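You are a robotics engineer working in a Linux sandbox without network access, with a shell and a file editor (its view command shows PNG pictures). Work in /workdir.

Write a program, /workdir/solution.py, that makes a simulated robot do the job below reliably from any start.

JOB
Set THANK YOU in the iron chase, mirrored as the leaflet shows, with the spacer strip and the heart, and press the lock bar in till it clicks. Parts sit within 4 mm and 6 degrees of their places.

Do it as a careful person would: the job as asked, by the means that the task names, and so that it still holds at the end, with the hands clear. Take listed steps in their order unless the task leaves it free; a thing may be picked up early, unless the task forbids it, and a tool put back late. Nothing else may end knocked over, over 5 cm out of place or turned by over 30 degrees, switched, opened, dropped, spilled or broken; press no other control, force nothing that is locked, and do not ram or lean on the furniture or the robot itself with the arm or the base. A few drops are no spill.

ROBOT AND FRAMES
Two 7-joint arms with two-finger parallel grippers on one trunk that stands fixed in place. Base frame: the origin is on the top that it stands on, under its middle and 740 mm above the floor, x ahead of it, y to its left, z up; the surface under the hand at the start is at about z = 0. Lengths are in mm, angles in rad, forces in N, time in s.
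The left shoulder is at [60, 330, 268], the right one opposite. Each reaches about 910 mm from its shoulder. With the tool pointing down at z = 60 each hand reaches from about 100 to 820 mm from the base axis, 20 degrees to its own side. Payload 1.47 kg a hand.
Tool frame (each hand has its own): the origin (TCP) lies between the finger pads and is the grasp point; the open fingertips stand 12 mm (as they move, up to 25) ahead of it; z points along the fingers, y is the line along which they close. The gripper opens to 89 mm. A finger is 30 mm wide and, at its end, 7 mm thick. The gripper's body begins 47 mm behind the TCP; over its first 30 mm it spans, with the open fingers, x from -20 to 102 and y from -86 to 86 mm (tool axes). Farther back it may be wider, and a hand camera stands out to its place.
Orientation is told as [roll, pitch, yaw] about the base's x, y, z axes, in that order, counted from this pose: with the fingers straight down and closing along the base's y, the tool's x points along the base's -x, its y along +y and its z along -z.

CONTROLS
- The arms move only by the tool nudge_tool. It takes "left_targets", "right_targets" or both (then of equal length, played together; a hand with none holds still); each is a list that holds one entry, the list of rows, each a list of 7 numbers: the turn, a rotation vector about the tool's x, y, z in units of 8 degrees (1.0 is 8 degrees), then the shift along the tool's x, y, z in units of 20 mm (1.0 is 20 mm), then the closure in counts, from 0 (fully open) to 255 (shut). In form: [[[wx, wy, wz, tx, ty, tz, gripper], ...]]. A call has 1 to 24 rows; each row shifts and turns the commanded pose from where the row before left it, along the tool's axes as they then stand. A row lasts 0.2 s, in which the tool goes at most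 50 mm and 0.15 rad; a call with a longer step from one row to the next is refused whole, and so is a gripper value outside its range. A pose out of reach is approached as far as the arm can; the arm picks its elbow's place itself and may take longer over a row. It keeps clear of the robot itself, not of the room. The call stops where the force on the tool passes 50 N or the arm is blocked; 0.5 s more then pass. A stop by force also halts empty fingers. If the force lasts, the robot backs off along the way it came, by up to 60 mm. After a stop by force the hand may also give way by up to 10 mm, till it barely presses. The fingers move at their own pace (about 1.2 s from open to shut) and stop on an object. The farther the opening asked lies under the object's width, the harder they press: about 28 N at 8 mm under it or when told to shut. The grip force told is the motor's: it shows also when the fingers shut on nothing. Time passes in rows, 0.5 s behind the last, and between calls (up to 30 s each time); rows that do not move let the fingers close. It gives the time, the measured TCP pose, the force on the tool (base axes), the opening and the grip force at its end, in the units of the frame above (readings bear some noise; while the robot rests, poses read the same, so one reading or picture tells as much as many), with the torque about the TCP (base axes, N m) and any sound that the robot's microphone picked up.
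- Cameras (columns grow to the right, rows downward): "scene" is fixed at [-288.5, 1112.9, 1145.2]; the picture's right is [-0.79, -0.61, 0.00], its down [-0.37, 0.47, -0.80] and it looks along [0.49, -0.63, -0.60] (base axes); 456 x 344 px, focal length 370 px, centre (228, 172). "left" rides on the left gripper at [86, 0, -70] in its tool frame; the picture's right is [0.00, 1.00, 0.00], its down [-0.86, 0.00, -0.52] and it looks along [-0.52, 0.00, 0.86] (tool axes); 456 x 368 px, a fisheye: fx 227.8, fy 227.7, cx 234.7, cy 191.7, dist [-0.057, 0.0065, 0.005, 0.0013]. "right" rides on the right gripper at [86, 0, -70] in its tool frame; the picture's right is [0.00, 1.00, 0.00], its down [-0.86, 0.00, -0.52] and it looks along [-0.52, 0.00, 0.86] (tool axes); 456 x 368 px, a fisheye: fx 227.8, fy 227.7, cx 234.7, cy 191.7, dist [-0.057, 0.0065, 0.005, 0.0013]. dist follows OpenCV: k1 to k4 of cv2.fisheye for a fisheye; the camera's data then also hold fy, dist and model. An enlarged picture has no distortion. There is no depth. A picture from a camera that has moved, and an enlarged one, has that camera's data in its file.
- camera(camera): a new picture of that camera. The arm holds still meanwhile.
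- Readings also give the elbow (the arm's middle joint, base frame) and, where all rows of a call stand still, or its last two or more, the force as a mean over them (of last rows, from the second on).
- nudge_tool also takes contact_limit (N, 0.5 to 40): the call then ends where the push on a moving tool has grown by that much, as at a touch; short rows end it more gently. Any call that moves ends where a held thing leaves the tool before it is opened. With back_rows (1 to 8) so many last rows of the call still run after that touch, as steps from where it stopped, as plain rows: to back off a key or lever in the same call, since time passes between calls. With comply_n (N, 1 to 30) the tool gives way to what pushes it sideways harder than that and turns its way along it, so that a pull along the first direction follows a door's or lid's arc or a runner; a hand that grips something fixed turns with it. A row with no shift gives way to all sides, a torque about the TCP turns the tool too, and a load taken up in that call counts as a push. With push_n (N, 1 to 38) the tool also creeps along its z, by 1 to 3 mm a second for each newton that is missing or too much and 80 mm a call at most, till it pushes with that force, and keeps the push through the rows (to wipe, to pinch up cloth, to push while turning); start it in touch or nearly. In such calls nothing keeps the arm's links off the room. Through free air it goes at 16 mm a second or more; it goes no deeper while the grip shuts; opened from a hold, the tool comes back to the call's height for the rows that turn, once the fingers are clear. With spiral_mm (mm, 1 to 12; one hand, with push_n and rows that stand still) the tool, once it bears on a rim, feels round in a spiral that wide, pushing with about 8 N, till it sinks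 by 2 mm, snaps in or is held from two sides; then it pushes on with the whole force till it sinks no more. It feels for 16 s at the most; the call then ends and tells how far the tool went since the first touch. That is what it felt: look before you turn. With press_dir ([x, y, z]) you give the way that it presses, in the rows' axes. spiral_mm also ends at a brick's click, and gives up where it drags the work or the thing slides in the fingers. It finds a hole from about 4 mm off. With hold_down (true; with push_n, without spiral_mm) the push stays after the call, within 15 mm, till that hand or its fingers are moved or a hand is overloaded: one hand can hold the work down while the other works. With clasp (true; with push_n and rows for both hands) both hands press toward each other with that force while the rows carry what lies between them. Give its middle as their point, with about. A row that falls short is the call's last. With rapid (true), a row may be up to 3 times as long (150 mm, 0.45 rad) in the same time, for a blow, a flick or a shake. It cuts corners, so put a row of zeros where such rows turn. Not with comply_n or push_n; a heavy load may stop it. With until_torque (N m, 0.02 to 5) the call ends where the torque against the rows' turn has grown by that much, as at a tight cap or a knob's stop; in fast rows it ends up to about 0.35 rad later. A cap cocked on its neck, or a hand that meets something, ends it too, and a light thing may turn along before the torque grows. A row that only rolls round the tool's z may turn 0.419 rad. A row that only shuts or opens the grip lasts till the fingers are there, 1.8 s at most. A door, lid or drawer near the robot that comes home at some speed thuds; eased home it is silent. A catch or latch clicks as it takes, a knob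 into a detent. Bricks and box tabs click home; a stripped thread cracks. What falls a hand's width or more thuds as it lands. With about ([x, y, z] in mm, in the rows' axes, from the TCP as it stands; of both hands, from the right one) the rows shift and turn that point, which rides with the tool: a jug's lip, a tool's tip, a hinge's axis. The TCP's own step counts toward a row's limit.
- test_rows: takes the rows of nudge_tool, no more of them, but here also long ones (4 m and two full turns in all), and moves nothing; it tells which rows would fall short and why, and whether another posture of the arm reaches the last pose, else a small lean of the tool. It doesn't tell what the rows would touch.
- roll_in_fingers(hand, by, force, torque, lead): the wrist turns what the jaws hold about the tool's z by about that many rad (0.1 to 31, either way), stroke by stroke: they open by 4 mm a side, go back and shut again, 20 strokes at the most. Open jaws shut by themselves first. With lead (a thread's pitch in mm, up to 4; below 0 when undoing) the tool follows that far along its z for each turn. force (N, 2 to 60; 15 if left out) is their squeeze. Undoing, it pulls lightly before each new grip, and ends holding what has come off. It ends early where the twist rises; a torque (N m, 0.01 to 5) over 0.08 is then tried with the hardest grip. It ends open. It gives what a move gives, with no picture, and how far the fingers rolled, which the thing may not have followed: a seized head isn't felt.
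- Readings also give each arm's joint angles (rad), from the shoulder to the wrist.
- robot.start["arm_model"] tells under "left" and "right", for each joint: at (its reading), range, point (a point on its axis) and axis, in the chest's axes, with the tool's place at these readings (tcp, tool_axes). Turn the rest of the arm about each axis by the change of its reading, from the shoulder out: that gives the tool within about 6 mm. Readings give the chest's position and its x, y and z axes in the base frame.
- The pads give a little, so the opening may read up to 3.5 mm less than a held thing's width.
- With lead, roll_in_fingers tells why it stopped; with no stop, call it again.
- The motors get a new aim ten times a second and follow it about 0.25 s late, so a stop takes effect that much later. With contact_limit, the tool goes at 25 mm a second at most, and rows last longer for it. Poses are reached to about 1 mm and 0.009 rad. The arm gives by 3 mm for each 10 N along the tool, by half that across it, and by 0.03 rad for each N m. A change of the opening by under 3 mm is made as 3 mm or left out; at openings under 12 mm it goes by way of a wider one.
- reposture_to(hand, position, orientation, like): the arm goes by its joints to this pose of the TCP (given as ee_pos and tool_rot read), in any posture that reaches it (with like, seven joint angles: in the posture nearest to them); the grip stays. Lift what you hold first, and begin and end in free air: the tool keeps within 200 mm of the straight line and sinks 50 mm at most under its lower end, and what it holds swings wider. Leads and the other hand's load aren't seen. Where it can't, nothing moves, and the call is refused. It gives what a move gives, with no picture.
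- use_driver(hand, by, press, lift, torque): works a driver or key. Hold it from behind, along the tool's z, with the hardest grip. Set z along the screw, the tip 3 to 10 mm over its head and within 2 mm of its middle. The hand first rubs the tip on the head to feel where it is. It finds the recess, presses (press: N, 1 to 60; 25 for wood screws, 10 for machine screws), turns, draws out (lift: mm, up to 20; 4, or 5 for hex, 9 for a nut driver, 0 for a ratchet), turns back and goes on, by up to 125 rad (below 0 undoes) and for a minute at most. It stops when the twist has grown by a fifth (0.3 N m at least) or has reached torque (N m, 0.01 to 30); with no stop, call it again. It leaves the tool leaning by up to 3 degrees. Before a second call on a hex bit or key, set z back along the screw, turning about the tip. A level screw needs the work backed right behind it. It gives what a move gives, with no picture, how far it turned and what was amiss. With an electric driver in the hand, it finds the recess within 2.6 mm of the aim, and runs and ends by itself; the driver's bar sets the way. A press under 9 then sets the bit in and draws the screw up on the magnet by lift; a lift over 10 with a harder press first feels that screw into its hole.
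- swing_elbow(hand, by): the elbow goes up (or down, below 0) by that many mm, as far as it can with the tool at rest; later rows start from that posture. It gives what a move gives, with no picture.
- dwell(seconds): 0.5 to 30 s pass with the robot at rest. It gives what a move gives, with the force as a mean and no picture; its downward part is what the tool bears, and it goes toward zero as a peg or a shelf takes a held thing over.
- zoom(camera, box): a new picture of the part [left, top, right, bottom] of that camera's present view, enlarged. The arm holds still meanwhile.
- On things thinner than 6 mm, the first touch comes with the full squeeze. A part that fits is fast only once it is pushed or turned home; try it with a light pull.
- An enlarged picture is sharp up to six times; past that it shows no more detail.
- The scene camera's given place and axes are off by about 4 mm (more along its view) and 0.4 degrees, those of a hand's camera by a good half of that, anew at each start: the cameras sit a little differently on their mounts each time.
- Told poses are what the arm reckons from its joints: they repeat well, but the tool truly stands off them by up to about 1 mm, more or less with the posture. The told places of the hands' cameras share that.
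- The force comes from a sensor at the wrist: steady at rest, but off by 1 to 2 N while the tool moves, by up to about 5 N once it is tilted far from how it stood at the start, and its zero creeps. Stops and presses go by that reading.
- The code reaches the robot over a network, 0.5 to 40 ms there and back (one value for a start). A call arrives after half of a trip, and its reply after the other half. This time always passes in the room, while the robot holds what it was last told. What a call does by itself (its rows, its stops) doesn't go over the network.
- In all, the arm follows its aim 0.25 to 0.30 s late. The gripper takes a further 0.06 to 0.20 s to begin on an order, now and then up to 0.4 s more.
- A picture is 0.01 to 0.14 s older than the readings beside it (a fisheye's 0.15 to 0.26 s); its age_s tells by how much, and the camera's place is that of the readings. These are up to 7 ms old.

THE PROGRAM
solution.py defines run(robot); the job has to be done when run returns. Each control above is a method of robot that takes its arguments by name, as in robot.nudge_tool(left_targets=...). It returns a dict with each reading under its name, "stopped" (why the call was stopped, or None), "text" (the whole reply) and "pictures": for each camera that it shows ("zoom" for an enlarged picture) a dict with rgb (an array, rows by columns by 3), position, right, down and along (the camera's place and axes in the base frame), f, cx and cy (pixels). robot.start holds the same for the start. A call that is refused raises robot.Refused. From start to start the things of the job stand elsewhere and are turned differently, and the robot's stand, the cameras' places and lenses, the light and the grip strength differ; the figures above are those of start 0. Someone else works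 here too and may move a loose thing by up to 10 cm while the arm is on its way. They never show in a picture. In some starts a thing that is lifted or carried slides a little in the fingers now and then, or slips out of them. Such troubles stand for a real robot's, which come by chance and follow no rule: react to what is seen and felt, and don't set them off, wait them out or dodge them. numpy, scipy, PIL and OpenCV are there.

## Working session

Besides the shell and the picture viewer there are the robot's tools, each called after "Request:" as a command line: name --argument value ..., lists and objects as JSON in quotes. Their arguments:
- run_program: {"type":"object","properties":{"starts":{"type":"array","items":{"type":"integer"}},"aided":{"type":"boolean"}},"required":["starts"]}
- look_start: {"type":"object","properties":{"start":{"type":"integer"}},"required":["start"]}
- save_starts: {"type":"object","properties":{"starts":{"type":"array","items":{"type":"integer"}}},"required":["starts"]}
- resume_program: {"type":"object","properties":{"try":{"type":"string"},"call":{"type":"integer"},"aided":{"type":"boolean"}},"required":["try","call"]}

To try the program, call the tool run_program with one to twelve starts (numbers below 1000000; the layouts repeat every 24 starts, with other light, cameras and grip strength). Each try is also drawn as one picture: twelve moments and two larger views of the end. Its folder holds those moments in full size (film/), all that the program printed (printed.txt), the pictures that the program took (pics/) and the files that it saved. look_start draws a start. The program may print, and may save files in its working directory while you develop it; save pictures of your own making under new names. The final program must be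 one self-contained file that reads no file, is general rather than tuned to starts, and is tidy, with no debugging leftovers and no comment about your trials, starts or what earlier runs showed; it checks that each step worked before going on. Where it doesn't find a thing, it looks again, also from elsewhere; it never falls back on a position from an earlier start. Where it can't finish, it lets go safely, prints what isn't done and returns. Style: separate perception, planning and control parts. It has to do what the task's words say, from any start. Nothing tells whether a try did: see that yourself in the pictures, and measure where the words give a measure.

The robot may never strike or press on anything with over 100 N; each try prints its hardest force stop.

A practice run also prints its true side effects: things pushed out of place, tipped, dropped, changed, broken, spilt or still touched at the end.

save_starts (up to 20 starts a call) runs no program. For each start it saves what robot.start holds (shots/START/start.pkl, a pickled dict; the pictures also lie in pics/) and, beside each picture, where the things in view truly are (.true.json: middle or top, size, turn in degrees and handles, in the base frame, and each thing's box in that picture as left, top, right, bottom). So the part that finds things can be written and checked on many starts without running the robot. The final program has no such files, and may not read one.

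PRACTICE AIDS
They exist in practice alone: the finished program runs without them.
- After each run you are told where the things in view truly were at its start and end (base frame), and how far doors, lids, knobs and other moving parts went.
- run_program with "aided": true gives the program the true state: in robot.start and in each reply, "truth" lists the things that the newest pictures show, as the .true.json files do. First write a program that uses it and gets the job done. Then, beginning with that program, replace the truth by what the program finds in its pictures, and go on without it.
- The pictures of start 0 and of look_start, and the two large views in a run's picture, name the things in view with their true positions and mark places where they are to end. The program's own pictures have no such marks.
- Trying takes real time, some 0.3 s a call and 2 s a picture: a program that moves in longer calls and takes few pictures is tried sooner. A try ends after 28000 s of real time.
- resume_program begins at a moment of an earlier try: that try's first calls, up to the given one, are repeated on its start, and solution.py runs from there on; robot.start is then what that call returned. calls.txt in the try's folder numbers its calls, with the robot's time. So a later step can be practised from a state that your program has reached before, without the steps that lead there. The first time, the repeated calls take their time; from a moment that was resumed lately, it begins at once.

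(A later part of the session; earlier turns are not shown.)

```bash
cd /workdir && cat src/b2_search.py
```

```text
class TopView:
    """Pictures taken from one place, laid side by side as a plan of the level `height`.

    Columns run along the base's x and rows against its y, so nothing is mirrored.
    """
    MM = 2.0

    def __init__(self, views, low, high, height=26.0, boxes=()):
        self.views, self.height, self.boxes = views, height, boxes
        self.eye = views[0].eye
        self.origin = np.array([low[0], high[1]], float)
        columns, rows = ((np.array(high) - low) / self.MM).astype(int)
        cells = np.stack(np.meshgrid(np.arange(columns), np.arange(rows)), -1)
        grid, self.table = self.place(cells), self.place(cells, 0.0).reshape(-1, 3)
        self.rgb = np.zeros((rows, columns, 3), np.float32)
        self.valid = np.zeros((rows, columns), bool)
        for view in views:
            pixels = view.project(grid)
            shown = view.shows(pixels)
            blur = 0.35 * self.MM * view.pixels_per_mm(grid[rows // 2, columns // 2])
            rgb = sample(cv2.GaussianBlur(view.rgb, (0, 0), np.clip(blur, 0.4, 4)), pixels)
            both = shown & self.valid
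            if both.sum() > 100:
                rgb *= np.median((self.rgb[both] + 2) / (rgb[both] + 2), axis=0)
            self.rgb[shown & ~both] = rgb[shown & ~both]
            self.valid |= shown
        self.valid &= ~hidden(grid.reshape(-1, 3), self.eye, boxes).reshape(rows, columns)
        self.tones = np.sqrt(self.rgb + 4)

    def place(self, pixels, height=None):
        """Where a thing at the given height is, if it shows at these pixels."""
        flat = self.origin + np.asarray(pixels) * (self.MM, -self.MM)
        points = np.concatenate([flat, np.full(flat[..., :1].shape, self.height)], -1)
        if height is None:
            return points
        return self.eye + (points - self.eye) * (height - self.eye[2]) / (self.height - self.eye[2])

    def behind(self, boxes):
        """The pixels at which one of the boxes stands in front of the table."""
        return hidden(self.table, self.eye, boxes).reshape(self.valid.shape)

    def without(self, boxes):
        """A copy in which the table behind the boxes is left out."""
        other = copy(self)
        other.valid = self.valid & ~self.behind(boxes)
        return other

    def green(self):
        red, green, _ = cv2.split(self.rgb)
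        return self.valid & (green > 1.25 * red + 4)


def kernel(width, height):
    return np.ones((int(height / TopView.MM) | 1, int(width / TopView.MM) | 1), np.uint8)


def morph(mask, operation, width, height):
    return cv2.morphologyEx(mask.astype(np.uint8), operation, kernel(width, height),
                            borderType=cv2.BORDER_CONSTANT, borderValue=0) > 0


def find_mat(tops):
    """The mat as a pose and half its size, or None."""
    points = np.vstack([top.place(np.argwhere(morph(top.green(), cv2.MORPH_OPEN, 30, 30))[:, ::-1],
                                  MAT_TOP)[:, :2] for top in tops])
    if len(points) < 1000:
        return None
    cells = np.round((points - points.min(0)) / 10).astype(int)
    coarse = np.zeros(cells.max(0) + 1, np.uint8)
    coarse[tuple(cells.T)] = 1
    _, labels, stats, _ = cv2.connectedComponentsWithStats(coarse)
    areas = stats[labels[tuple(cells.T)], cv2.CC_STAT_AREA]
    middle, size, angle = cv2.minAreaRect(points[areas > 0.2 * areas.max()].astype(np.float32))
    return (pose((*middle, MAT_TOP / 2), rotation(np.radians(angle) * Z)),
            np.array([*size, MAT_TOP]) / 2)


def find_leaflet(tops, mat):
    """The foot of the leaflet, a long strip of bare paper behind the mat: its x and its two ends."""
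    strips = []
    for top in tops:
        bright = top.rgb.max(2)
        paper = top.valid & (top.rgb.min(2) > 0.76 * bright) & (bright > 45)
        strip = morph(morph(paper, cv2.MORPH_CLOSE, 0, 6), cv2.MORPH_OPEN, 0, 160)
        strips.append(top.place(np.argwhere(strip)[:, ::-1], 0.0))
    points = np.vstack(strips)
    points = points[points[:, 0] > mat[0][0, 3] + mat[1][:2].min() - 30]
    if len(points) > 100:
        foot = points[points[:, 0] < points[:, 0].min() + 16]
        return foot[:, 0].min(), foot[:, 1].min(), foot[:, 1].max()


def scan(top, image, rate, count):
    """The best places for a pattern at any turn: (value, pixel, heading), best first.

    `rate` gives the value at each pixel of an image in which the pattern runs along the rows.
    """
    side = int(np.hypot(*image.shape))
    middle = np.array(image.shape[::-1]) / 2
    usable = morph(top.valid, cv2.MORPH_ERODE, 6, 6).astype(np.float32)
    found = []
    for degrees in range(0, 180, 3):
        warp = cv2.getRotationMatrix2D(middle, -degrees, 1)
        warp[:, 2] += side / 2 - middle
        values = rate(*(cv2.warpAffine(layer, warp, (side, side)) for layer in (image, usable)))
        for _ in range(3):
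            _, value, _, at = cv2.minMaxLoc(values)
            cv2.circle(values, at, 15, -1e3, -1)
            found.append((value, cv2.invertAffineTransform(warp) @ (*at, 1), np.radians(degrees)))
    best = []
    for value, at, angle in sorted(found, key=lambda entry: -entry[0]):
        if len(best) < count and all(np.linalg.norm(at - other) > 16
                                     or abs(np.sin(angle - turned)) > 0.3
                                     for _, other, turned in best):
            best.append((value, at, angle))
    return best


def shifted(image, right, down):
    """The image as seen from that many mm farther right and down."""
    return np.roll(image, (-round(down / TopView.MM), -round(right / TopView.MM)), (0, 1))


def mean(image, width, height):
    return cv2.blur(image, kernel(width, height).shape[::-1])


def scan_bright_rectangles(top, image, length, widths, count):
    def rate(turned, usable):
        sides = []
        for right, down, span, gaps in ((0, 1, (0.9 * length, 0), widths),
                                        (1, 0, (0, 0.8 * min(widths)), [length])):
            slope = cv2.Sobel(turned, -1, right, down, scale=0.25) * usable
            slope = mean(slope / (abs(slope) + 1.5), *span)
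            rise, fall = (cv2.dilate(sign * slope, kernel(8 * right, 4 * down)) for sign in (1, -1))
            sides.append(np.max([np.minimum(shifted(rise, -right * gap / 2, -down * gap / 2),
                                            shifted(fall, right * gap / 2, down * gap / 2))
                                 for gap in gaps], 0))
        return sides[0] + 0.5 * sides[1]
    return scan(top, image, rate, count)


def colours(views, frame, points):
    """The colours at some of a part's points, from the picture that shows most of them."""
    pixels = [view.project(apply(frame, points)) for view in views]
    best = np.argmax([view.shows(at).sum() for view, at in zip(views, pixels)])
    shown = views[best].shows(pixels[best])
    return 1 + sample(views[best].rgb, pixels[best][None])[0][shown if shown.sum() > 2 else ...]


def best_fit(views, shape, guesses, reach, **options):
    return max((fit_shape(views, shape, guess, reach, **options) for guess in guesses),
               key=lambda fit: fit.score)


def spread(frame, reach, heights=(0,)):
    """Poses around a frame, shifted in its own plane and to the given heights."""
    return [frame @ pose(shift) for shift in product((0, -reach, reach), (0, -reach, reach), heights)]


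def label_strength(views, frame):
    """How much the place of the chase's label looks like brass, from 0 to 1."""
    points = [(x, y, CHASE.half[2]) for x in (-23, -19, -15, 15, 19, 23) for y in (60, 62, 64)]
    red, _, blue = np.median(colours(views, frame, points), axis=0)
    return np.clip((red - blue) / (red + 30), 0, 1)


def find_chase(top):
    """Looks for the dark rim, and takes the end with the brass label for the head."""
    def rate(turned, usable):
        x, y = (CHASE.half[:2] + BED) / 2
        long, short = mean(turned * usable, 2 * x, 10), mean(turned * usable, 10, 2 * y)
        walls = [shifted(long, 0, y), shifted(long, 0, -y), shifted(short, x, 0),
                 shifted(short, -x, 0)]
        return sum(walls) + 2 * np.min(walls, 0)
    valley = cv2.morphologyEx(top.tones[..., 1], cv2.MORPH_BLACKHAT, kernel(36, 36))
    (_, at, angle), = scan(top, np.tanh(valley / 2.5), rate, 1)
    guess = pose(top.place(at, MAT_TOP + CHASE.size[2]) - CHASE.half[2] * Z, rotation(angle * Z))
    away = unit((guess[:3, 3] - top.eye) * (1, 1, 0))
    fit = best_fit(top.views, CHASE, [pose(k * away) @ guess for k in (0, 4, 8)], 6.0,
                   boxes=top.boxes, slack=(10, 10, 4, 0.08, 0.08, 0.3))
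    guess = max((fit.frame, fit.frame @ turn(np.pi * Z)),
                key=lambda frame: label_strength(top.views, frame))
    return fit_shape(top.views, CHASE, guess, boxes=top.boxes, slack=(4, 4, 4, 0.05, 0.05, 0.1))


def top_colour(shape, views, frame, across=0.55):
    """The colour of a part's upper side, or, with `across` over 1, of what lies beside it."""
    up = upper_axis(frame)
    along = np.eye(3)[np.argmax(shape.half * (up == 0))]
    line = np.outer(np.linspace(-0.88, 0.88, 32), along) + up
    return np.percentile(colours(views, frame, (line + across * np.cross(up, along)) * shape.half),
                         60, axis=0)


def blueness(shape, views, frame):
    """Blue over red on a part's upper side: about 0.4 on a block, 0.7 on the spacer, 1 on steel."""
    red, _, blue = top_colour(shape, views, frame) + top_colour(shape, views, frame, -0.55)
    return blue / red


def looks_like(shape, views, frame):
    """Whether the part's upper side has the colours that it should have."""
    if shape is CHASE:
        return label_strength(views, frame) > 0.25
    up = upper_axis(frame)
    if shape.relief and up[2] < 1:
        return blueness(shape, views, frame) < 0.6
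    if shape.relief:
        points = PATCH[np.all(abs(PATCH) < shape.half - 2, -1)] + shape.half[2] * Z
        dark = np.median(colours(views, frame, points[on_glyph(shape, points)] + shape.relief * Z), 0)
        light = np.percentile(colours(views, frame, points[~on_glyph(shape, points)]), 75, axis=0)
        return (light[0] > 1.25 * dark[0] and light[0] > 1.5 * light[2]
                and dark[2] / dark[0] > light[2] / light[0] - 0.05)
    red, green, blue = np.maximum(*(top_colour(shape, views, frame, k) for k in (-0.55, 0.55)))
    for sign in (1, -1):
        beside = top_colour(shape, views, frame, sign * (1 + 3.5 / (shape.half @ abs(np.cross(up, X)))))
        on_steel = shape is SPACER and beside.max() < 1.25 * beside.min()
        if blue < 1.15 * beside[2] and not on_steel:
            return False
    return green < 1.25 * red and (blue > 0.7 * red if shape is LOCK_BAR else blue < 0.98 * red)


def settled(shape, frame, up, plane, eye):
    """The pose on a plane, side `up` on top, that looks from the eye about like the frame."""
    top = frame[:3, 3] + shape.half @ abs(upper_axis(frame)) * Z
    eye, top = apply(inverse(plane), [eye, top])
    x, y, _ = eye + (top - eye) * (2 * shape.half @ abs(up) - eye[2]) / (top[2] - eye[2])
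    return plane @ pose((x, y, 0), rotation(heading(inverse(plane) @ frame) * Z)) @ lying(shape, up)


def fit_block(views, shape, guess, supports, boxes):
    """The best fit for a block near the guess: level on its support, unless tilted fits better."""
    rests = [settled(shape, guess, Z, plane, views[0].eye) for plane in supports(shape, guess)]
    level = best_fit(views, shape, rests, 3.0, boxes=boxes, slack=(6, 6, 1, 0.01, 0.01, 0.3))
    if level.score < 0.8:
        level = best_fit(views, shape, [frame for rest in rests for frame in spread(rest, 3.5)], 2.5,
                         boxes=boxes, slack=(6, 6, 1, 0.01, 0.01, 0.3))
    free = best_fit(views, shape, [guess, level.frame], 3.0, boxes=boxes,
                    slack=(6, 6, 6, 0.3, 0.3, 0.3))
    return free if free.score > level.score + 0.04 else level


def fit_strip(views, shape, guess, supports, boxes=()):
    """The best fit for the spacer or the lock bar, lying on any of its long sides near the guess.

    `supports` gives the planes on which a part may rest at a pose; if it fits on none of them,
    it is taken to lean on something.
    """
    def rests(frame, sideways):
        for plane, up in product(supports(shape, frame), (Z, Y, -Z, -Y)[:4 if shape.face else 2]):
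            for y in (0, -sideways, sideways):
                yield settled(shape, frame, up, plane, views[0].eye) @ pose(y * np.cross(up, X))

    def best(frames, reach):
        ups = [(frame, abs(upper_axis(frame))) for frame in frames]
        fits = [fit_shape(views, shape, frame, reach, boxes=boxes,
                          slack=np.r_[10 - 9.7 * up, 0.005 + 0.1 * up + 0.005 * (1 - X)])
                for frame, up in ups]
        return max(fits, key=lambda fit: fit.evidence + 20 * looks_like(shape, views, fit.frame))

    fit = best(rests(guess, 7.0), 4.0)
    fit = best([fit.frame @ pose(x * X) for x in range(-48, 49, 6)], 4.0)
    fit = best(rests(fit.frame, 2.5), 2.5)
    leaning = best_fit(views, shape, [fit.frame @ turn(pitch * Y) for pitch in (0, 0.2, -0.2)], 5.0,
                       boxes=boxes) if fit.score < 0.7 else fit
    return leaning if leaning.score > fit.score + 0.15 else fit


def find_strips(top, supports):
    """Fits for whatever might be the spacer or the lock bar: a list of (shape, fit).

    The bluer of two like strips is rather the lock bar.
    """
    found = []
    for value, at, angle in scan_bright_rectangles(top, top.tones[..., 2], 139, (8, 12, 16, 20), 4):
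        for shape, sign, usual in ((SPACER, 1, 0.75), (LOCK_BAR, -1, 0.95)):
            flat = pose(top.place(at) - shape.half[1] * Z, rotation(angle * Z)) @ turn(np.pi / 2 * X)
            if value > 0.6 or (value > 0.3 and looks_like(shape, top.views, flat)):
                fit = fit_strip(top.views, shape, flat, supports, top.boxes)
                if fit.count > 40 and looks_like(shape, top.views, fit.frame):
                    miss = sign * (blueness(shape, top.views, fit.frame) - usual)
                    fit.score -= 0.5 * np.clip(miss, 0, 0.25)
                    found.append((shape, fit))
    return found


def fit_toppled(views, shape, guesses, boxes):
    """The best fit for a block that lies as in one of the guesses, wherever its face may point."""
    slack = np.r_[6 - 5 * abs(upper_axis(guesses[0])), 0.02 + 0.3 * abs(upper_axis(guesses[0]))]
    twins = [guess @ turn(np.pi * axis) for guess in guesses for axis in (0 * X, X, Y, Z)]
    fits = [fit_shape(views, shape, twin, 4.0, boxes=boxes, slack=slack)
            for twin in twins if twin[2, 2] < 0.7]
    return max(fits, key=lambda fit: fit.evidence + 3 * (fit.frame[:3, 2] @ guesses[0][:3, 2]))


def find_toppled(top, shape, skip, supports):
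    """Fits for a block that lies on a side or on its face: a list of (shape, fit)."""
    red, _, blue = cv2.split(cv2.GaussianBlur(top.rgb, (0, 0), 1.0) + 6)
    warmth = cv2.morphologyEx(np.maximum(np.log(red / blue), 0), cv2.MORPH_TOPHAT, kernel(80, 80))
    warmth = mean(warmth * (top.valid & ~skip & (red > 1.6 * blue)), 20, 20)
    found = []
    for _ in range(4):
        _, value, _, at = cv2.minMaxLoc(warmth)
        cv2.circle(warmth, at, int(35 / top.MM), 0, -1)
        spot = pose(top.place(at, 18.0))
        for plane, up in product(supports(shape, spot) if value > 0.2 else [], (X, Y, -Z)):
            x, y, _ = apply(inverse(plane), spot[:3, 3])
            guesses = [plane @ frame @ lying(shape, up) for angle in np.arange(12) * np.pi / 12
                       for frame in spread(pose((x, y, 0), rotation(angle * Z)), 5.0)]
            rough = max((fit_edges(top.views, lambda eye: box_edges(shape, eye), guess, [5, 4, 3, 2],
                                   np.r_[8 - 7 * abs(up), 0.02 + 0.3 * abs(up)], top.boxes)
                         for guess in guesses), key=lambda fit: fit.evidence)
            fit = fit_toppled(top.views, shape, [rough.frame], top.boxes)
            found += [(shape, fit)] * int(looks_like(shape, top.views, fit.frame))
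    return found


PATCH = 2.0 * np.stack(np.meshgrid(np.arange(-24, 25), np.arange(24, -25, -1), [0]), -1)[:, :, 0]


@cache
def face_patterns(only):
    """One or every block's face at every turn, on a 2 mm grid: its key, pattern and area."""
    keys, patterns, areas = [], [], []
    for shape in [only] if only else BLOCKS.values():
        blurred = cv2.GaussianBlur(face_picture(shape), (0, 0), 8)
        for angle in np.radians(np.arange(0, 180 if shape.reversible else 360, 12)):
            local = PATCH[10:-10, 10:-10] @ rotation(angle * Z)
            area = (abs(local[..., :2]) < shape.half[:2]).all(-1).ravel()
            pattern = -sample(blurred, 8 * (shape.half[:2] + local[..., :2] * (1, -1))).ravel()
            keys.append((shape, angle))
            patterns.append(unit((pattern - pattern[area].mean()) * area))
            areas.append(area)
    return keys, np.array(patterns, np.float32), np.array(areas, np.float32)


def identify_block(views, spot, supports, boxes, only=None):
    """Which block's face, level or tilted, shows near the spot: (shape, fit) or None."""
    view = max(views, key=lambda view: view.shows(view.project(spot + PATCH[::3, ::3])).sum())
    feature = cv2.GaussianBlur(view.tones @ np.float32([1, 0, -0.4]), (0, 0),
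                               np.clip(0.7 * view.pixels_per_mm(spot), 0.3, 6))
    keys, patterns, areas = face_patterns(only)
    matches = []
    for tilt in [0 * X] + [0.38 * rotation(k * np.pi / 4 * Z) @ X for k in range(8)]:
        plane = pose(spot, rotation(tilt))
        patch = sample(feature, view.project(apply(plane, PATCH)))
        windows = np.lib.stride_tricks.sliding_window_view(patch - patch.mean(), (29, 29))
        windows = windows.reshape(-1, 29 * 29).T
        variance = areas @ windows ** 2 - (areas @ windows) ** 2 / areas.sum(1, keepdims=True)
        likeness = patterns @ windows / np.sqrt(variance + 0.1 * areas.sum(1, keepdims=True))
        for k in np.argsort(-likeness.max(1))[:3]:
            (shape, angle), (row, column) = keys[k], divmod(likeness[k].argmax(), 21)
            depth = (shape.half[2] + shape.relief / 2) * Z
            matches.append((likeness[k].max(), shape,
                            plane @ pose(PATCH[row + 14, column + 14] - depth, rotation(angle * Z))))
    matches.sort(key=lambda match: -match[0])
    matches = [match for k, match in enumerate(matches) if match[0] > 0.5
               and [other[1] for other in matches[:k]].count(match[1]) < (4 if only else 2)]
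    fits = [(likeness, shape, fit_block(views, shape, guess, supports, boxes))
            for likeness, shape, guess in matches[:5]]
    fits = [entry for entry in fits if looks_like(entry[1], views, entry[2].frame)]
    if fits:
        return max(fits, key=lambda entry: entry[0] + 2 * entry[2].score)[1:]


def block_spots(top, skip):
    """Places with dark strokes and edges that run all ways, outside the pixels to skip."""
    red, usable = top.tones[..., 0], morph(top.valid & ~skip, cv2.MORPH_ERODE, 4, 4)
    slope = (cv2.Sobel(red, -1, 1, 0) + 1j * cv2.Sobel(red, -1, 0, 1)) / 4
    strength = np.clip(abs(slope) - 0.5, 0, 1.5) * usable
    direction = strength * np.exp(2j * np.angle(slope))
    stroke = cv2.morphologyEx(red, cv2.MORPH_BLACKHAT, kernel(40, 40))
    stroke = np.clip(stroke - 1, 0, 1) * (usable & ~morph(top.green(), cv2.MORPH_DILATE, 4, 4))
    strength, along, across, stroke = (cv2.GaussianBlur(layer, (0, 0), 11 / top.MM) for layer in
                                       (strength, direction.real, direction.imag, stroke))
    busy = np.sqrt(np.maximum(strength - np.hypot(along, across), 0) * np.minimum(stroke, 0.3))
    spots = []
    while len(spots) < 16 and busy.max() > 0.24:
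        at = cv2.minMaxLoc(busy)[3]
        spots.append(top.place(at, 28.0))
        cv2.circle(busy, at, int(30 / top.MM), 0, -1)
    return spots


class Camera:
    """The camera on one hand.  It takes pictures where the hand stands and never moves it."""

    def __init__(self, robot, hand):
        self.robot, self.hand = robot, hand
        self.lens = robot.start["pictures"][hand.side]
        self.mount_error = None

    def zoom(self, points):
        """An enlarged picture that shows the points, as far as they are in sight."""
        lens, error = self.lens, np.eye(4) if self.mount_error is None else self.mount_error
        local = apply(inverse(self.hand.pose @ CAMERA_IN_TOOL @ error), points)
        angle = np.arctan2(np.hypot(local[:, 0], local[:, 1]), local[:, 2]).clip(0, 1.4)
        radius = angle * np.polyval([*lens["dist"][::-1], 1], angle ** 2)
        pixels = lens["f"] * radius[:, None] * unit(local[:, :2]) + (lens["cx"], lens["cy"])
        size = np.array(lens["rgb"].shape[1::-1])
        low = np.clip(pixels.min(0), 0, size - 30)
        high = np.clip(pixels.max(0), low + 30, size)
        reply = self.robot.zoom(camera=self.hand.side, box=[*low.tolist(), *high.tolist()])
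        return View(reply["pictures"]["zoom"], error)

    def own_boxes(self):
        """The parts of the hand that may hide things."""
        return placed(self.hand.pose, grown(finger_boxes(self.hand.opening), 1.2)
                      + [box((-22, -90, -90), (22, 90, -46))])

    def calibrate(self):
        """Finds how the camera sits on its mount, unless that is known; the fingers are open."""
        if self.mount_error is None:
            view = self.zoom(apply(self.hand.pose, CORNERS * (20, 60, 15) + 4 * Z))
            self.mount_error = camera_mount_error(view, self.hand.pose, self.hand.opening)

    def top_view(self, low, high, tiles=2):
        xs, ys = (np.linspace(low[k], high[k], tiles + 1) for k in (0, 1))
        views = [self.zoom([(x, y, 20) for x in np.linspace(x0 - 10, x1 + 10, 3)
                            for y in np.linspace(y0 - 10, y1 + 10, 3)])
                 for x0, x1 in zip(xs, xs[1:]) for y0, y1 in zip(ys, ys[1:])]
        return TopView(views, low, high, boxes=self.own_boxes())

    def close_views(self, shape, frame, margin):
        """One picture of a block, or one of each half of a long part."""
        corners = CORNERS * (shape.half + margin)
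        if shape.relief:
            return [self.zoom(apply(frame, corners))]
        return [self.zoom(apply(frame, corners * (0.55, 1, 1) + 0.45 * end * corners[-1] * X))
                for end in (1, -1)]

    def find_parts(self, top, known, supports, thorough):
        """Sightings (shape, fit) in a top view, outside the `known` boxes."""
        skip = top.behind(known)
        found, chase = find_strips(top, supports), find_chase(top)
        if chase.score > 0.55 and looks_like(CHASE, top.views, chase.frame):
            found.append((CHASE, chase))
            skip |= top.behind(grown(placed(chase.frame, chase_boxes()[1:]), 2))
        for spot in block_spots(top, skip):
            match = identify_block(top.views, spot, supports, top.boxes)
            if thorough and (not match or match[1].score < 0.8):
                view = self.zoom(spot + 45 * CORNERS * (1, 1, 0.3))
                match = identify_block([view], spot, supports, top.boxes)
            found += [match] if match else []
        return [(shape, fit) for shape, fit in found if fit.score > 0.55]

    def measure(self, shape, guess, supports, boxes):
        """The pose of a lying part near the guess, or None if it isn't there."""
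        views, boxes = self.close_views(shape, guess, 18), boxes + self.own_boxes()
        if shape in STRIPS:
            fit = fit_strip(views, shape, guess, supports, boxes)
            flipped = fit.frame @ turn(np.pi * X)
            if not any(face_shows(shape, apply(inverse(frame), views[0].eye))
                       for frame in (fit.frame, flipped)) and flipped[:3, 2] @ guess[:3, 2] > 0:
                fit.frame = flipped
        elif upper_axis(guess)[2] < 1:
            fit = fit_toppled(views, shape, spread(guess, 3.0, (0, -3, 3))[::2], boxes)
        else:
            fits = [fit_block(views, shape, guess, supports, boxes)]
            if fits[0].score < 0.85:
                match = identify_block(views, guess[:3, 3] * (1, 1, 0) + 29 * Z, supports, boxes, shape)
                fits += [match[1]] if match else []
            fit = fit_shape(views, shape, max(fits, key=lambda fit: fit.score).frame, 1.2, boxes=boxes)
        if fit.score > 0.62 and looks_like(shape, views, fit.frame):
            return nearest_twin(shape, fit.frame, guess)

    def measure_held(self, shape, grasp):
        """The tool's pose in the frame of the part that it holds, or None if that is unclear."""
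        guess, boxes = self.hand.pose @ inverse(grasp), self.own_boxes()
        views = self.close_views(shape, guess, 7)
        across = abs(grasp[:3, 1])
        slack = np.r_[3 - 1.5 * across, 0.01 + 0.15 * across]
        fit = fit_shape(views, shape, guess, boxes=boxes, slack=slack)
        if fit.score < 0.8:
            slides = [guess @ pose(grasp[:3, :3] @ (x, 0, z), rotation(angle * across))
                      for x in (-10, -5, 0, 5, 10) for z in (0, 4) for angle in (-0.2, 0, 0.2)]
            fit = max([fit] + [fit_shape(views, shape, slide, 3.0, boxes=boxes, slack=slack)
                               for slide in slides], key=lambda one: one.evidence)
        if fit.score > 0.55:
            return inverse(fit.frame) @ self.hand.pose

    def measure_offered(self, shape, guess, boxes):
        """The pose of a strip that the other hand holds out, or None."""
        fit = best_fit(self.close_views(shape, guess, 12), shape, spread(guess, 4.0), 3.5,
                       boxes=boxes + self.own_boxes(), slack=(4, 4, 2, 0.02, 0.03, 0.05))
        return fit.frame if fit.score > 0.5 else None

    def measure_chase(self, guess, contents, boxes, rough):
        """The chase's pose near the guess, or None.  Only a rough guess is tilted to fit."""
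        views = self.close_views(CHASE, guess, (10, 10, 0))
        boxes = boxes + self.own_boxes() + grown(placed(guess, contents), 1.5)
        guesses, slack = spread(guess, 3.5), (5, 5, 1.5, 0.001, 0.001, 0.1)
        if rough:
            level = pose((*guess[:2, 3], MAT_TOP + CHASE.half[2]), rotation(heading(guess) * Z))
            guesses = spread(guess, 5, (-3, 3)) + spread(level, 5, (0, -MAT_TOP))
            slack = (5, 5, 4, 0.05, 0.05, 0.1)
        fit = best_fit(views, CHASE, guesses, 3.5, boxes=boxes, slack=slack)
        fit = best_fit(views, CHASE, spread(fit.frame, 1.2), 1.5, boxes=boxes, slack=slack)
        return fit.frame if fit.score > 0.6 else None
```

```bash
cd /workdir && cat src/c_kinematics.py src/e_control.py
```

```text
# =============================================================================
# Planning
# =============================================================================

TUCK_COST = 7.0
# Balls (x, y, z, radius) that roughly fill the hand, in the tool's frame.
HAND_BALLS = np.array([(0, 0, -15, 25), (0, 45, -60, 35), (0, -45, -60, 35), (75, 0, -75, 32),
                       (0, 0, -120, 42), (0, 0, -185, 42), (0, 0, -250, 45)], float)


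def line_distance(points, start, end):
    way = end - start
    share = ((points - start) * way).sum(-1, keepdims=True) / (way * way).sum(-1, keepdims=True)
    return np.linalg.norm(points - start - share.clip(0, 1) * way, axis=-1)


class ArmModel:
    """Kinematics of one arm, for many postures at once."""

    def __init__(self, description, chest):
        axes, shift = np.eye(3), np.zeros(3)
        self.points, self.axes = [], []
        for angle, point, axis in zip(description["at"], np.array(description["point"]),
                                      np.array(description["axis"])):
            self.points.append(axes @ point + shift + chest)
            self.axes.append(np.round(axes @ axis))
            undo = rotation(-angle * unit(axis))
            shift, axes = axes @ (point - undo @ point) + shift, axes @ undo
        self.tcp = axes @ description["tcp"] + shift + chest
        self.tool_axes = np.round(axes @ np.array(description["tool_axes"]).T)
        limits = np.array(description["range"])
        self.middle, self.half_range = limits.mean(1), (limits[:, 1] - limits[:, 0]) / 2
        self.base = self.points[0][:2]
        self.sense = self.axes[0][2]
        mast, other = chest[:2], chest[:2] + (self.base - chest[:2]) * (1, -1)
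        self.posts = [(np.r_[at, low], np.r_[at, high], radius) for at, low, high, radius in (
            (mast, 0, 85, 50), (mast, 0, 600, 25), (other, 0, 280, 55), (other, 280, 560, 95))]

    def forward(self, joints):
        """TCP positions and axes, and the joints' points and axes."""
        frame = np.tile(np.eye(3), (len(joints), 1, 1))
        at = np.tile(self.points[0], (len(joints), 1))
        points, axes = [], []
        for i, axis in enumerate(self.axes):
            at = at + frame @ (self.points[i] - self.points[max(i - 1, 0)])
            points.append(at)
            axes.append(frame @ axis)
            cross, angle = np.cross(np.eye(3), axis), joints[:, i, None, None]
            frame = frame @ (np.eye(3) + np.sin(angle) * cross
                             + (1 - np.cos(angle)) * (cross @ cross))
        return (at + frame @ (self.tcp - self.points[6]), frame @ self.tool_axes,
                np.stack(points, 1), np.stack(axes, 1))

    def tools(self, joints):
        return np.array([pose(*pair) for pair in zip(*self.forward(joints)[:2])])

    def clearance(self, joints):
        """Roughly how far the hand and the wrist stay from the rest of the robot."""
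        position, frame, points, axes = self.forward(joints)
        shoulder, hinge, wrist = points[:, 1:2], 50 * axes[:, 1:2], points[:, 5:6]
        balls = np.concatenate([position[:, None] + HAND_BALLS[:, :3] @ frame.transpose(0, 2, 1),
                                wrist + 35 * axes[:, 5:6], wrist - 35 * axes[:, 5:6],
                                wrist - 110 * axes[:, 4:5]], 1)
        links = [(shoulder * (1, 1, 0), shoulder, 76), (shoulder - hinge, shoulder + hinge, 76),
                 (shoulder, points[:, 2:3], 76)] + self.posts
        room = np.min([line_distance(balls, start, end) - radius for start, end, radius in links], 0)
        return (room - np.r_[HAND_BALLS[:, 3], 48, 48, 45]).min(1)

    def solve(self, targets, seeds, rounds=30):
        """Joint angles near the seeds, and their margin to the limits (-1: not reached)."""
        joints = np.array(seeds, float)
        for i in range(rounds):
            position, frame, points, axes = self.forward(joints)
            error = np.c_[(targets[:, :3, 3] - position) / 300,
                          rotation_vector(targets[:, :3, :3] @ frame.transpose(0, 2, 1))]
            transposed = np.concatenate([np.cross(axes, position[:, None] - points) / 300, axes], 2)
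            jacobian = transposed.transpose(0, 2, 1)
            margin = self.half_range - abs(joints - self.middle)
            ease = -np.sign(joints - self.middle) * np.clip(0.25 - margin, 0, 0.15)
            ease *= i < rounds - 5
            rest = error[..., None] - jacobian @ ease[..., None]
            step = ease + (transposed @ np.linalg.solve(jacobian @ transposed + 5e-4 * np.eye(6),
                                                        rest))[..., 0]
            joints += step * np.minimum(1, 0.35 / (abs(step).max(1, keepdims=True) + 1e-9))
        reached = (abs(error).max(1) < 2e-3) & (points[:, 3, 2] > 330)
        return joints, np.where(reached, margin.min(1), -1.0)

    def polar(self, position):
        offset = np.asarray(position)[..., :2] - self.base
        return np.hypot(offset[..., 0], offset[..., 1]), np.arctan2(offset[..., 1], offset[..., 0])

    def seeds(self, targets, tuck):
        """Rough postures: plain (tuck 0), or with the hand tucked under the forearm (1, -1)."""
        azimuth = self.polar(targets[:, :3, 3])[1]
        yaw = np.arctan2(-targets[:, 0, 1], targets[:, 1, 1])
        if tuck:
            seed = np.array([1.1 * tuck, -0.25, -0.9 * tuck, 2.8, 2.7 * tuck, -0.5, 0.55 * tuck])
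        else:
            seed = np.array([0, 0, 0, 2.0, 0, 1.0, np.pi])
        seeds = np.tile(seed, (len(targets), 1))
        seeds[:, 0] += self.sense * azimuth
        seeds[:, 6] = wrap(seeds[:, 6] + self.sense * (azimuth - yaw))
        return seeds

    def postures(self, *stages):
        """The best posture for each target of the first stage, from which the tool can go on
        to its targets of the later stages, and what that costs (infinite: out of reach)."""
        stages = np.array(stages)
        count = stages.shape[1]
        best, costs = np.zeros((count, 7)), np.full(count, np.inf)
        radius = self.polar(stages[..., :3, 3])[0]
        for tuck in (0, 1, -1):
            rows = np.flatnonzero((costs > TUCK_COST) & (radius.max(0) < (330 if tuck else 860)))
            if not len(rows):
                continue
            first, cost = None, np.zeros(len(rows))
            joints = self.seeds(stages[0, rows], tuck)
            for targets in stages[:, rows]:
                joints, margin = self.solve(targets, joints, 30 if first is None else 14)
                first = joints if first is None else first
                cost = np.maximum(cost, strain(joints, margin, self.clearance(joints), tuck))
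            better = cost < costs[rows]
            best[rows[better]], costs[rows[better]] = first[better], cost[better]
        return best, costs


def strain(joints, margin, clearance, tuck):
    cost = (TUCK_COST * abs(tuck) + 12 * np.clip(0.25 - margin, 0, 1)
            + 3 * np.clip(0.7 - joints[:, 3], 0, 1) + 0.4 * np.clip(8 - clearance, 0, None))
    if not tuck:
        cost += 2 * np.clip(abs(joints[:, 2]) - 0.3, 0, 2) + 3 * np.clip(abs(joints[:, 6]) - 2.6, 0, 1)
    return np.where((margin < 0.1) | (joints[:, 3] < 0.4), np.inf, cost)


def tuck_of(joints):
    return int(np.sign(joints[4])) if abs(joints[4]) > 1.9 and joints[5] < 0 else 0


# =============================================================================
# Control
# =============================================================================

class Trouble(Exception):
    """A step did not work out; the caller may look again and repeat it."""


class Hand:
    """One arm with its gripper."""

    def __init__(self, robot, side):
        self.robot, self.side = robot, side
        self.model = ArmModel(robot.start["arm_model"][side],
                              np.array(robot.start["chest position"]))
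        self.clicks = 0
        self.read(robot.start)
        self.aim = self.pose.copy()     # the commanded pose, from which rows count
        self.closure = 0.0
        self.part = self.grasp = None   # what it holds, and the tool's pose in that part's frame

    def read(self, reply):
        side = self.side
        self.reply = reply
        self.pose = pose(reply[side + "_ee_pos"],
                         Rotation.from_euler("xyz", reply[side + "_tool_rot"]).as_matrix()
                         @ TOOL_DOWN)
        self.joints = np.array(reply[side + "_joint angles"])
        self.force = np.array(reply[side + "_wrist_force"])
        self.opening = reply[side + "_width"]
        sounds = reply["text"].partition("heard:")[2]
        self.clicks += "snap" in sounds or "click" in sounds

    def load_boxes(self):
        return placed(inverse(self.grasp), self.part.boxes) if self.part else []

    def boxes(self):
        return hand_boxes(min(self.opening, FULLY_OPEN)) + self.load_boxes()

    def part_pose(self):
        return self.pose @ inverse(self.grasp)

    def holds(self):
        return self.part is not None and -5 < self.opening - grip_width(self.part, self.grasp) < 2

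    def rows(self, waypoints, step, swivel=0.14):
        rows, last = [], self.aim
        for waypoint in waypoints:
            shift = waypoint[:3, 3] - last[:3, 3]
            spin = rotation_vector(last[:3, :3].T @ waypoint[:3, :3])
            count = int(max(np.linalg.norm(shift) / step, np.linalg.norm(spin) / swivel)) + 1
            for k in range(count):
                axes = last[:3, :3] @ rotation(spin * k / count)
                row = [*spin / count / np.radians(8), *axes.T @ shift / count / 20, self.closure]
                rows.append([float(value) for value in row])
            last = waypoint
        return rows

    def nudge(self, rows, **options):
        self.read(self.robot.nudge_tool(**{self.side + "_targets": [rows]}, **options))
        return not self.reply["stopped"] and "out of reach" not in self.reply["text"]

    def can_follow(self, waypoints):
        """Asks the robot, without moving, whether the arm gets through the waypoints."""
        chosen = np.unique(np.linspace(0, len(waypoints) - 1, 18).round().astype(int).tolist()
                           + list(range(len(waypoints)))[-3:])
        rows = self.rows([waypoints[k] for k in chosen], 1000.0, 4.0)
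        return "fall short" not in self.robot.test_rows(**{self.side + "_targets": [rows]})["text"]

    def follow(self, waypoints, step=45.0, **options):
        """Moves through the waypoints in straight lines; tells whether it got to the last."""
        rows = self.rows(waypoints, step)
        done = all(self.nudge(rows[i:i + 24], **options) for i in range(0, len(rows), 24))
        shift, angle = distance(self.pose, waypoints[-1])
        self.aim = (waypoints[-1] if done and shift < 1.2 and angle < 0.01 else self.pose).copy()
        return done and shift < 6 and angle < 0.05

    def feel(self, waypoints, limit=4.0, step=3.0):
        """Like follow, but slowly and only as far as nothing is in the way."""
        return self.follow(waypoints, step, contact_limit=limit)

    def shift(self, vector, step=20.0):
        return self.follow([pose(vector) @ self.aim], step)

    def press(self, direction, limit):
        """Presses harder and harder, up to the limit; tells whether something clicked."""
        clicks, zero = self.clicks, self.force
        for _ in range(24):
            self.shift(1.5 * direction)
            if self.clicks > clicks or self.reply["stopped"] or (zero - self.force) @ direction > limit:
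                break
        return self.clicks > clicks

    def reposture(self, joints):
        """Goes by the joints; tells whether the arm has come to about that posture."""
        target, = self.model.tools(joints[None])
        orientation = Rotation.from_matrix(target[:3, :3] @ TOOL_DOWN).as_euler("xyz")
        try:
            self.read(self.robot.reposture_to(hand=self.side, position=target[:3, 3].tolist(),
                                              orientation=orientation.tolist(),
                                              like=joints.tolist()))
        except self.robot.Refused:
            return False
        self.aim = (target if distance(self.pose, target)[0] < 4 else self.pose).copy()
        return not self.reply["stopped"] and abs(self.joints - joints).max() < 0.6

    def set_opening(self, opening):
        closure = float(np.clip((FULLY_OPEN - opening) / 0.35, 0, 255))
        if closure != self.closure:
            self.closure = closure
            self.nudge([[0, 0, 0, 0, 0, 0, closure]])

    def grip(self, part, grasp):
        self.part, self.grasp = part, grasp
        self.set_opening(0)
        return self.holds()

    def release(self, spare):
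        """Opens the fingers by `spare` beyond the part's width; gives the part's pose."""
        frame = self.part_pose()
        self.set_opening(grip_width(self.part, self.grasp) + spare)
        self.part = self.grasp = None
        return frame
```

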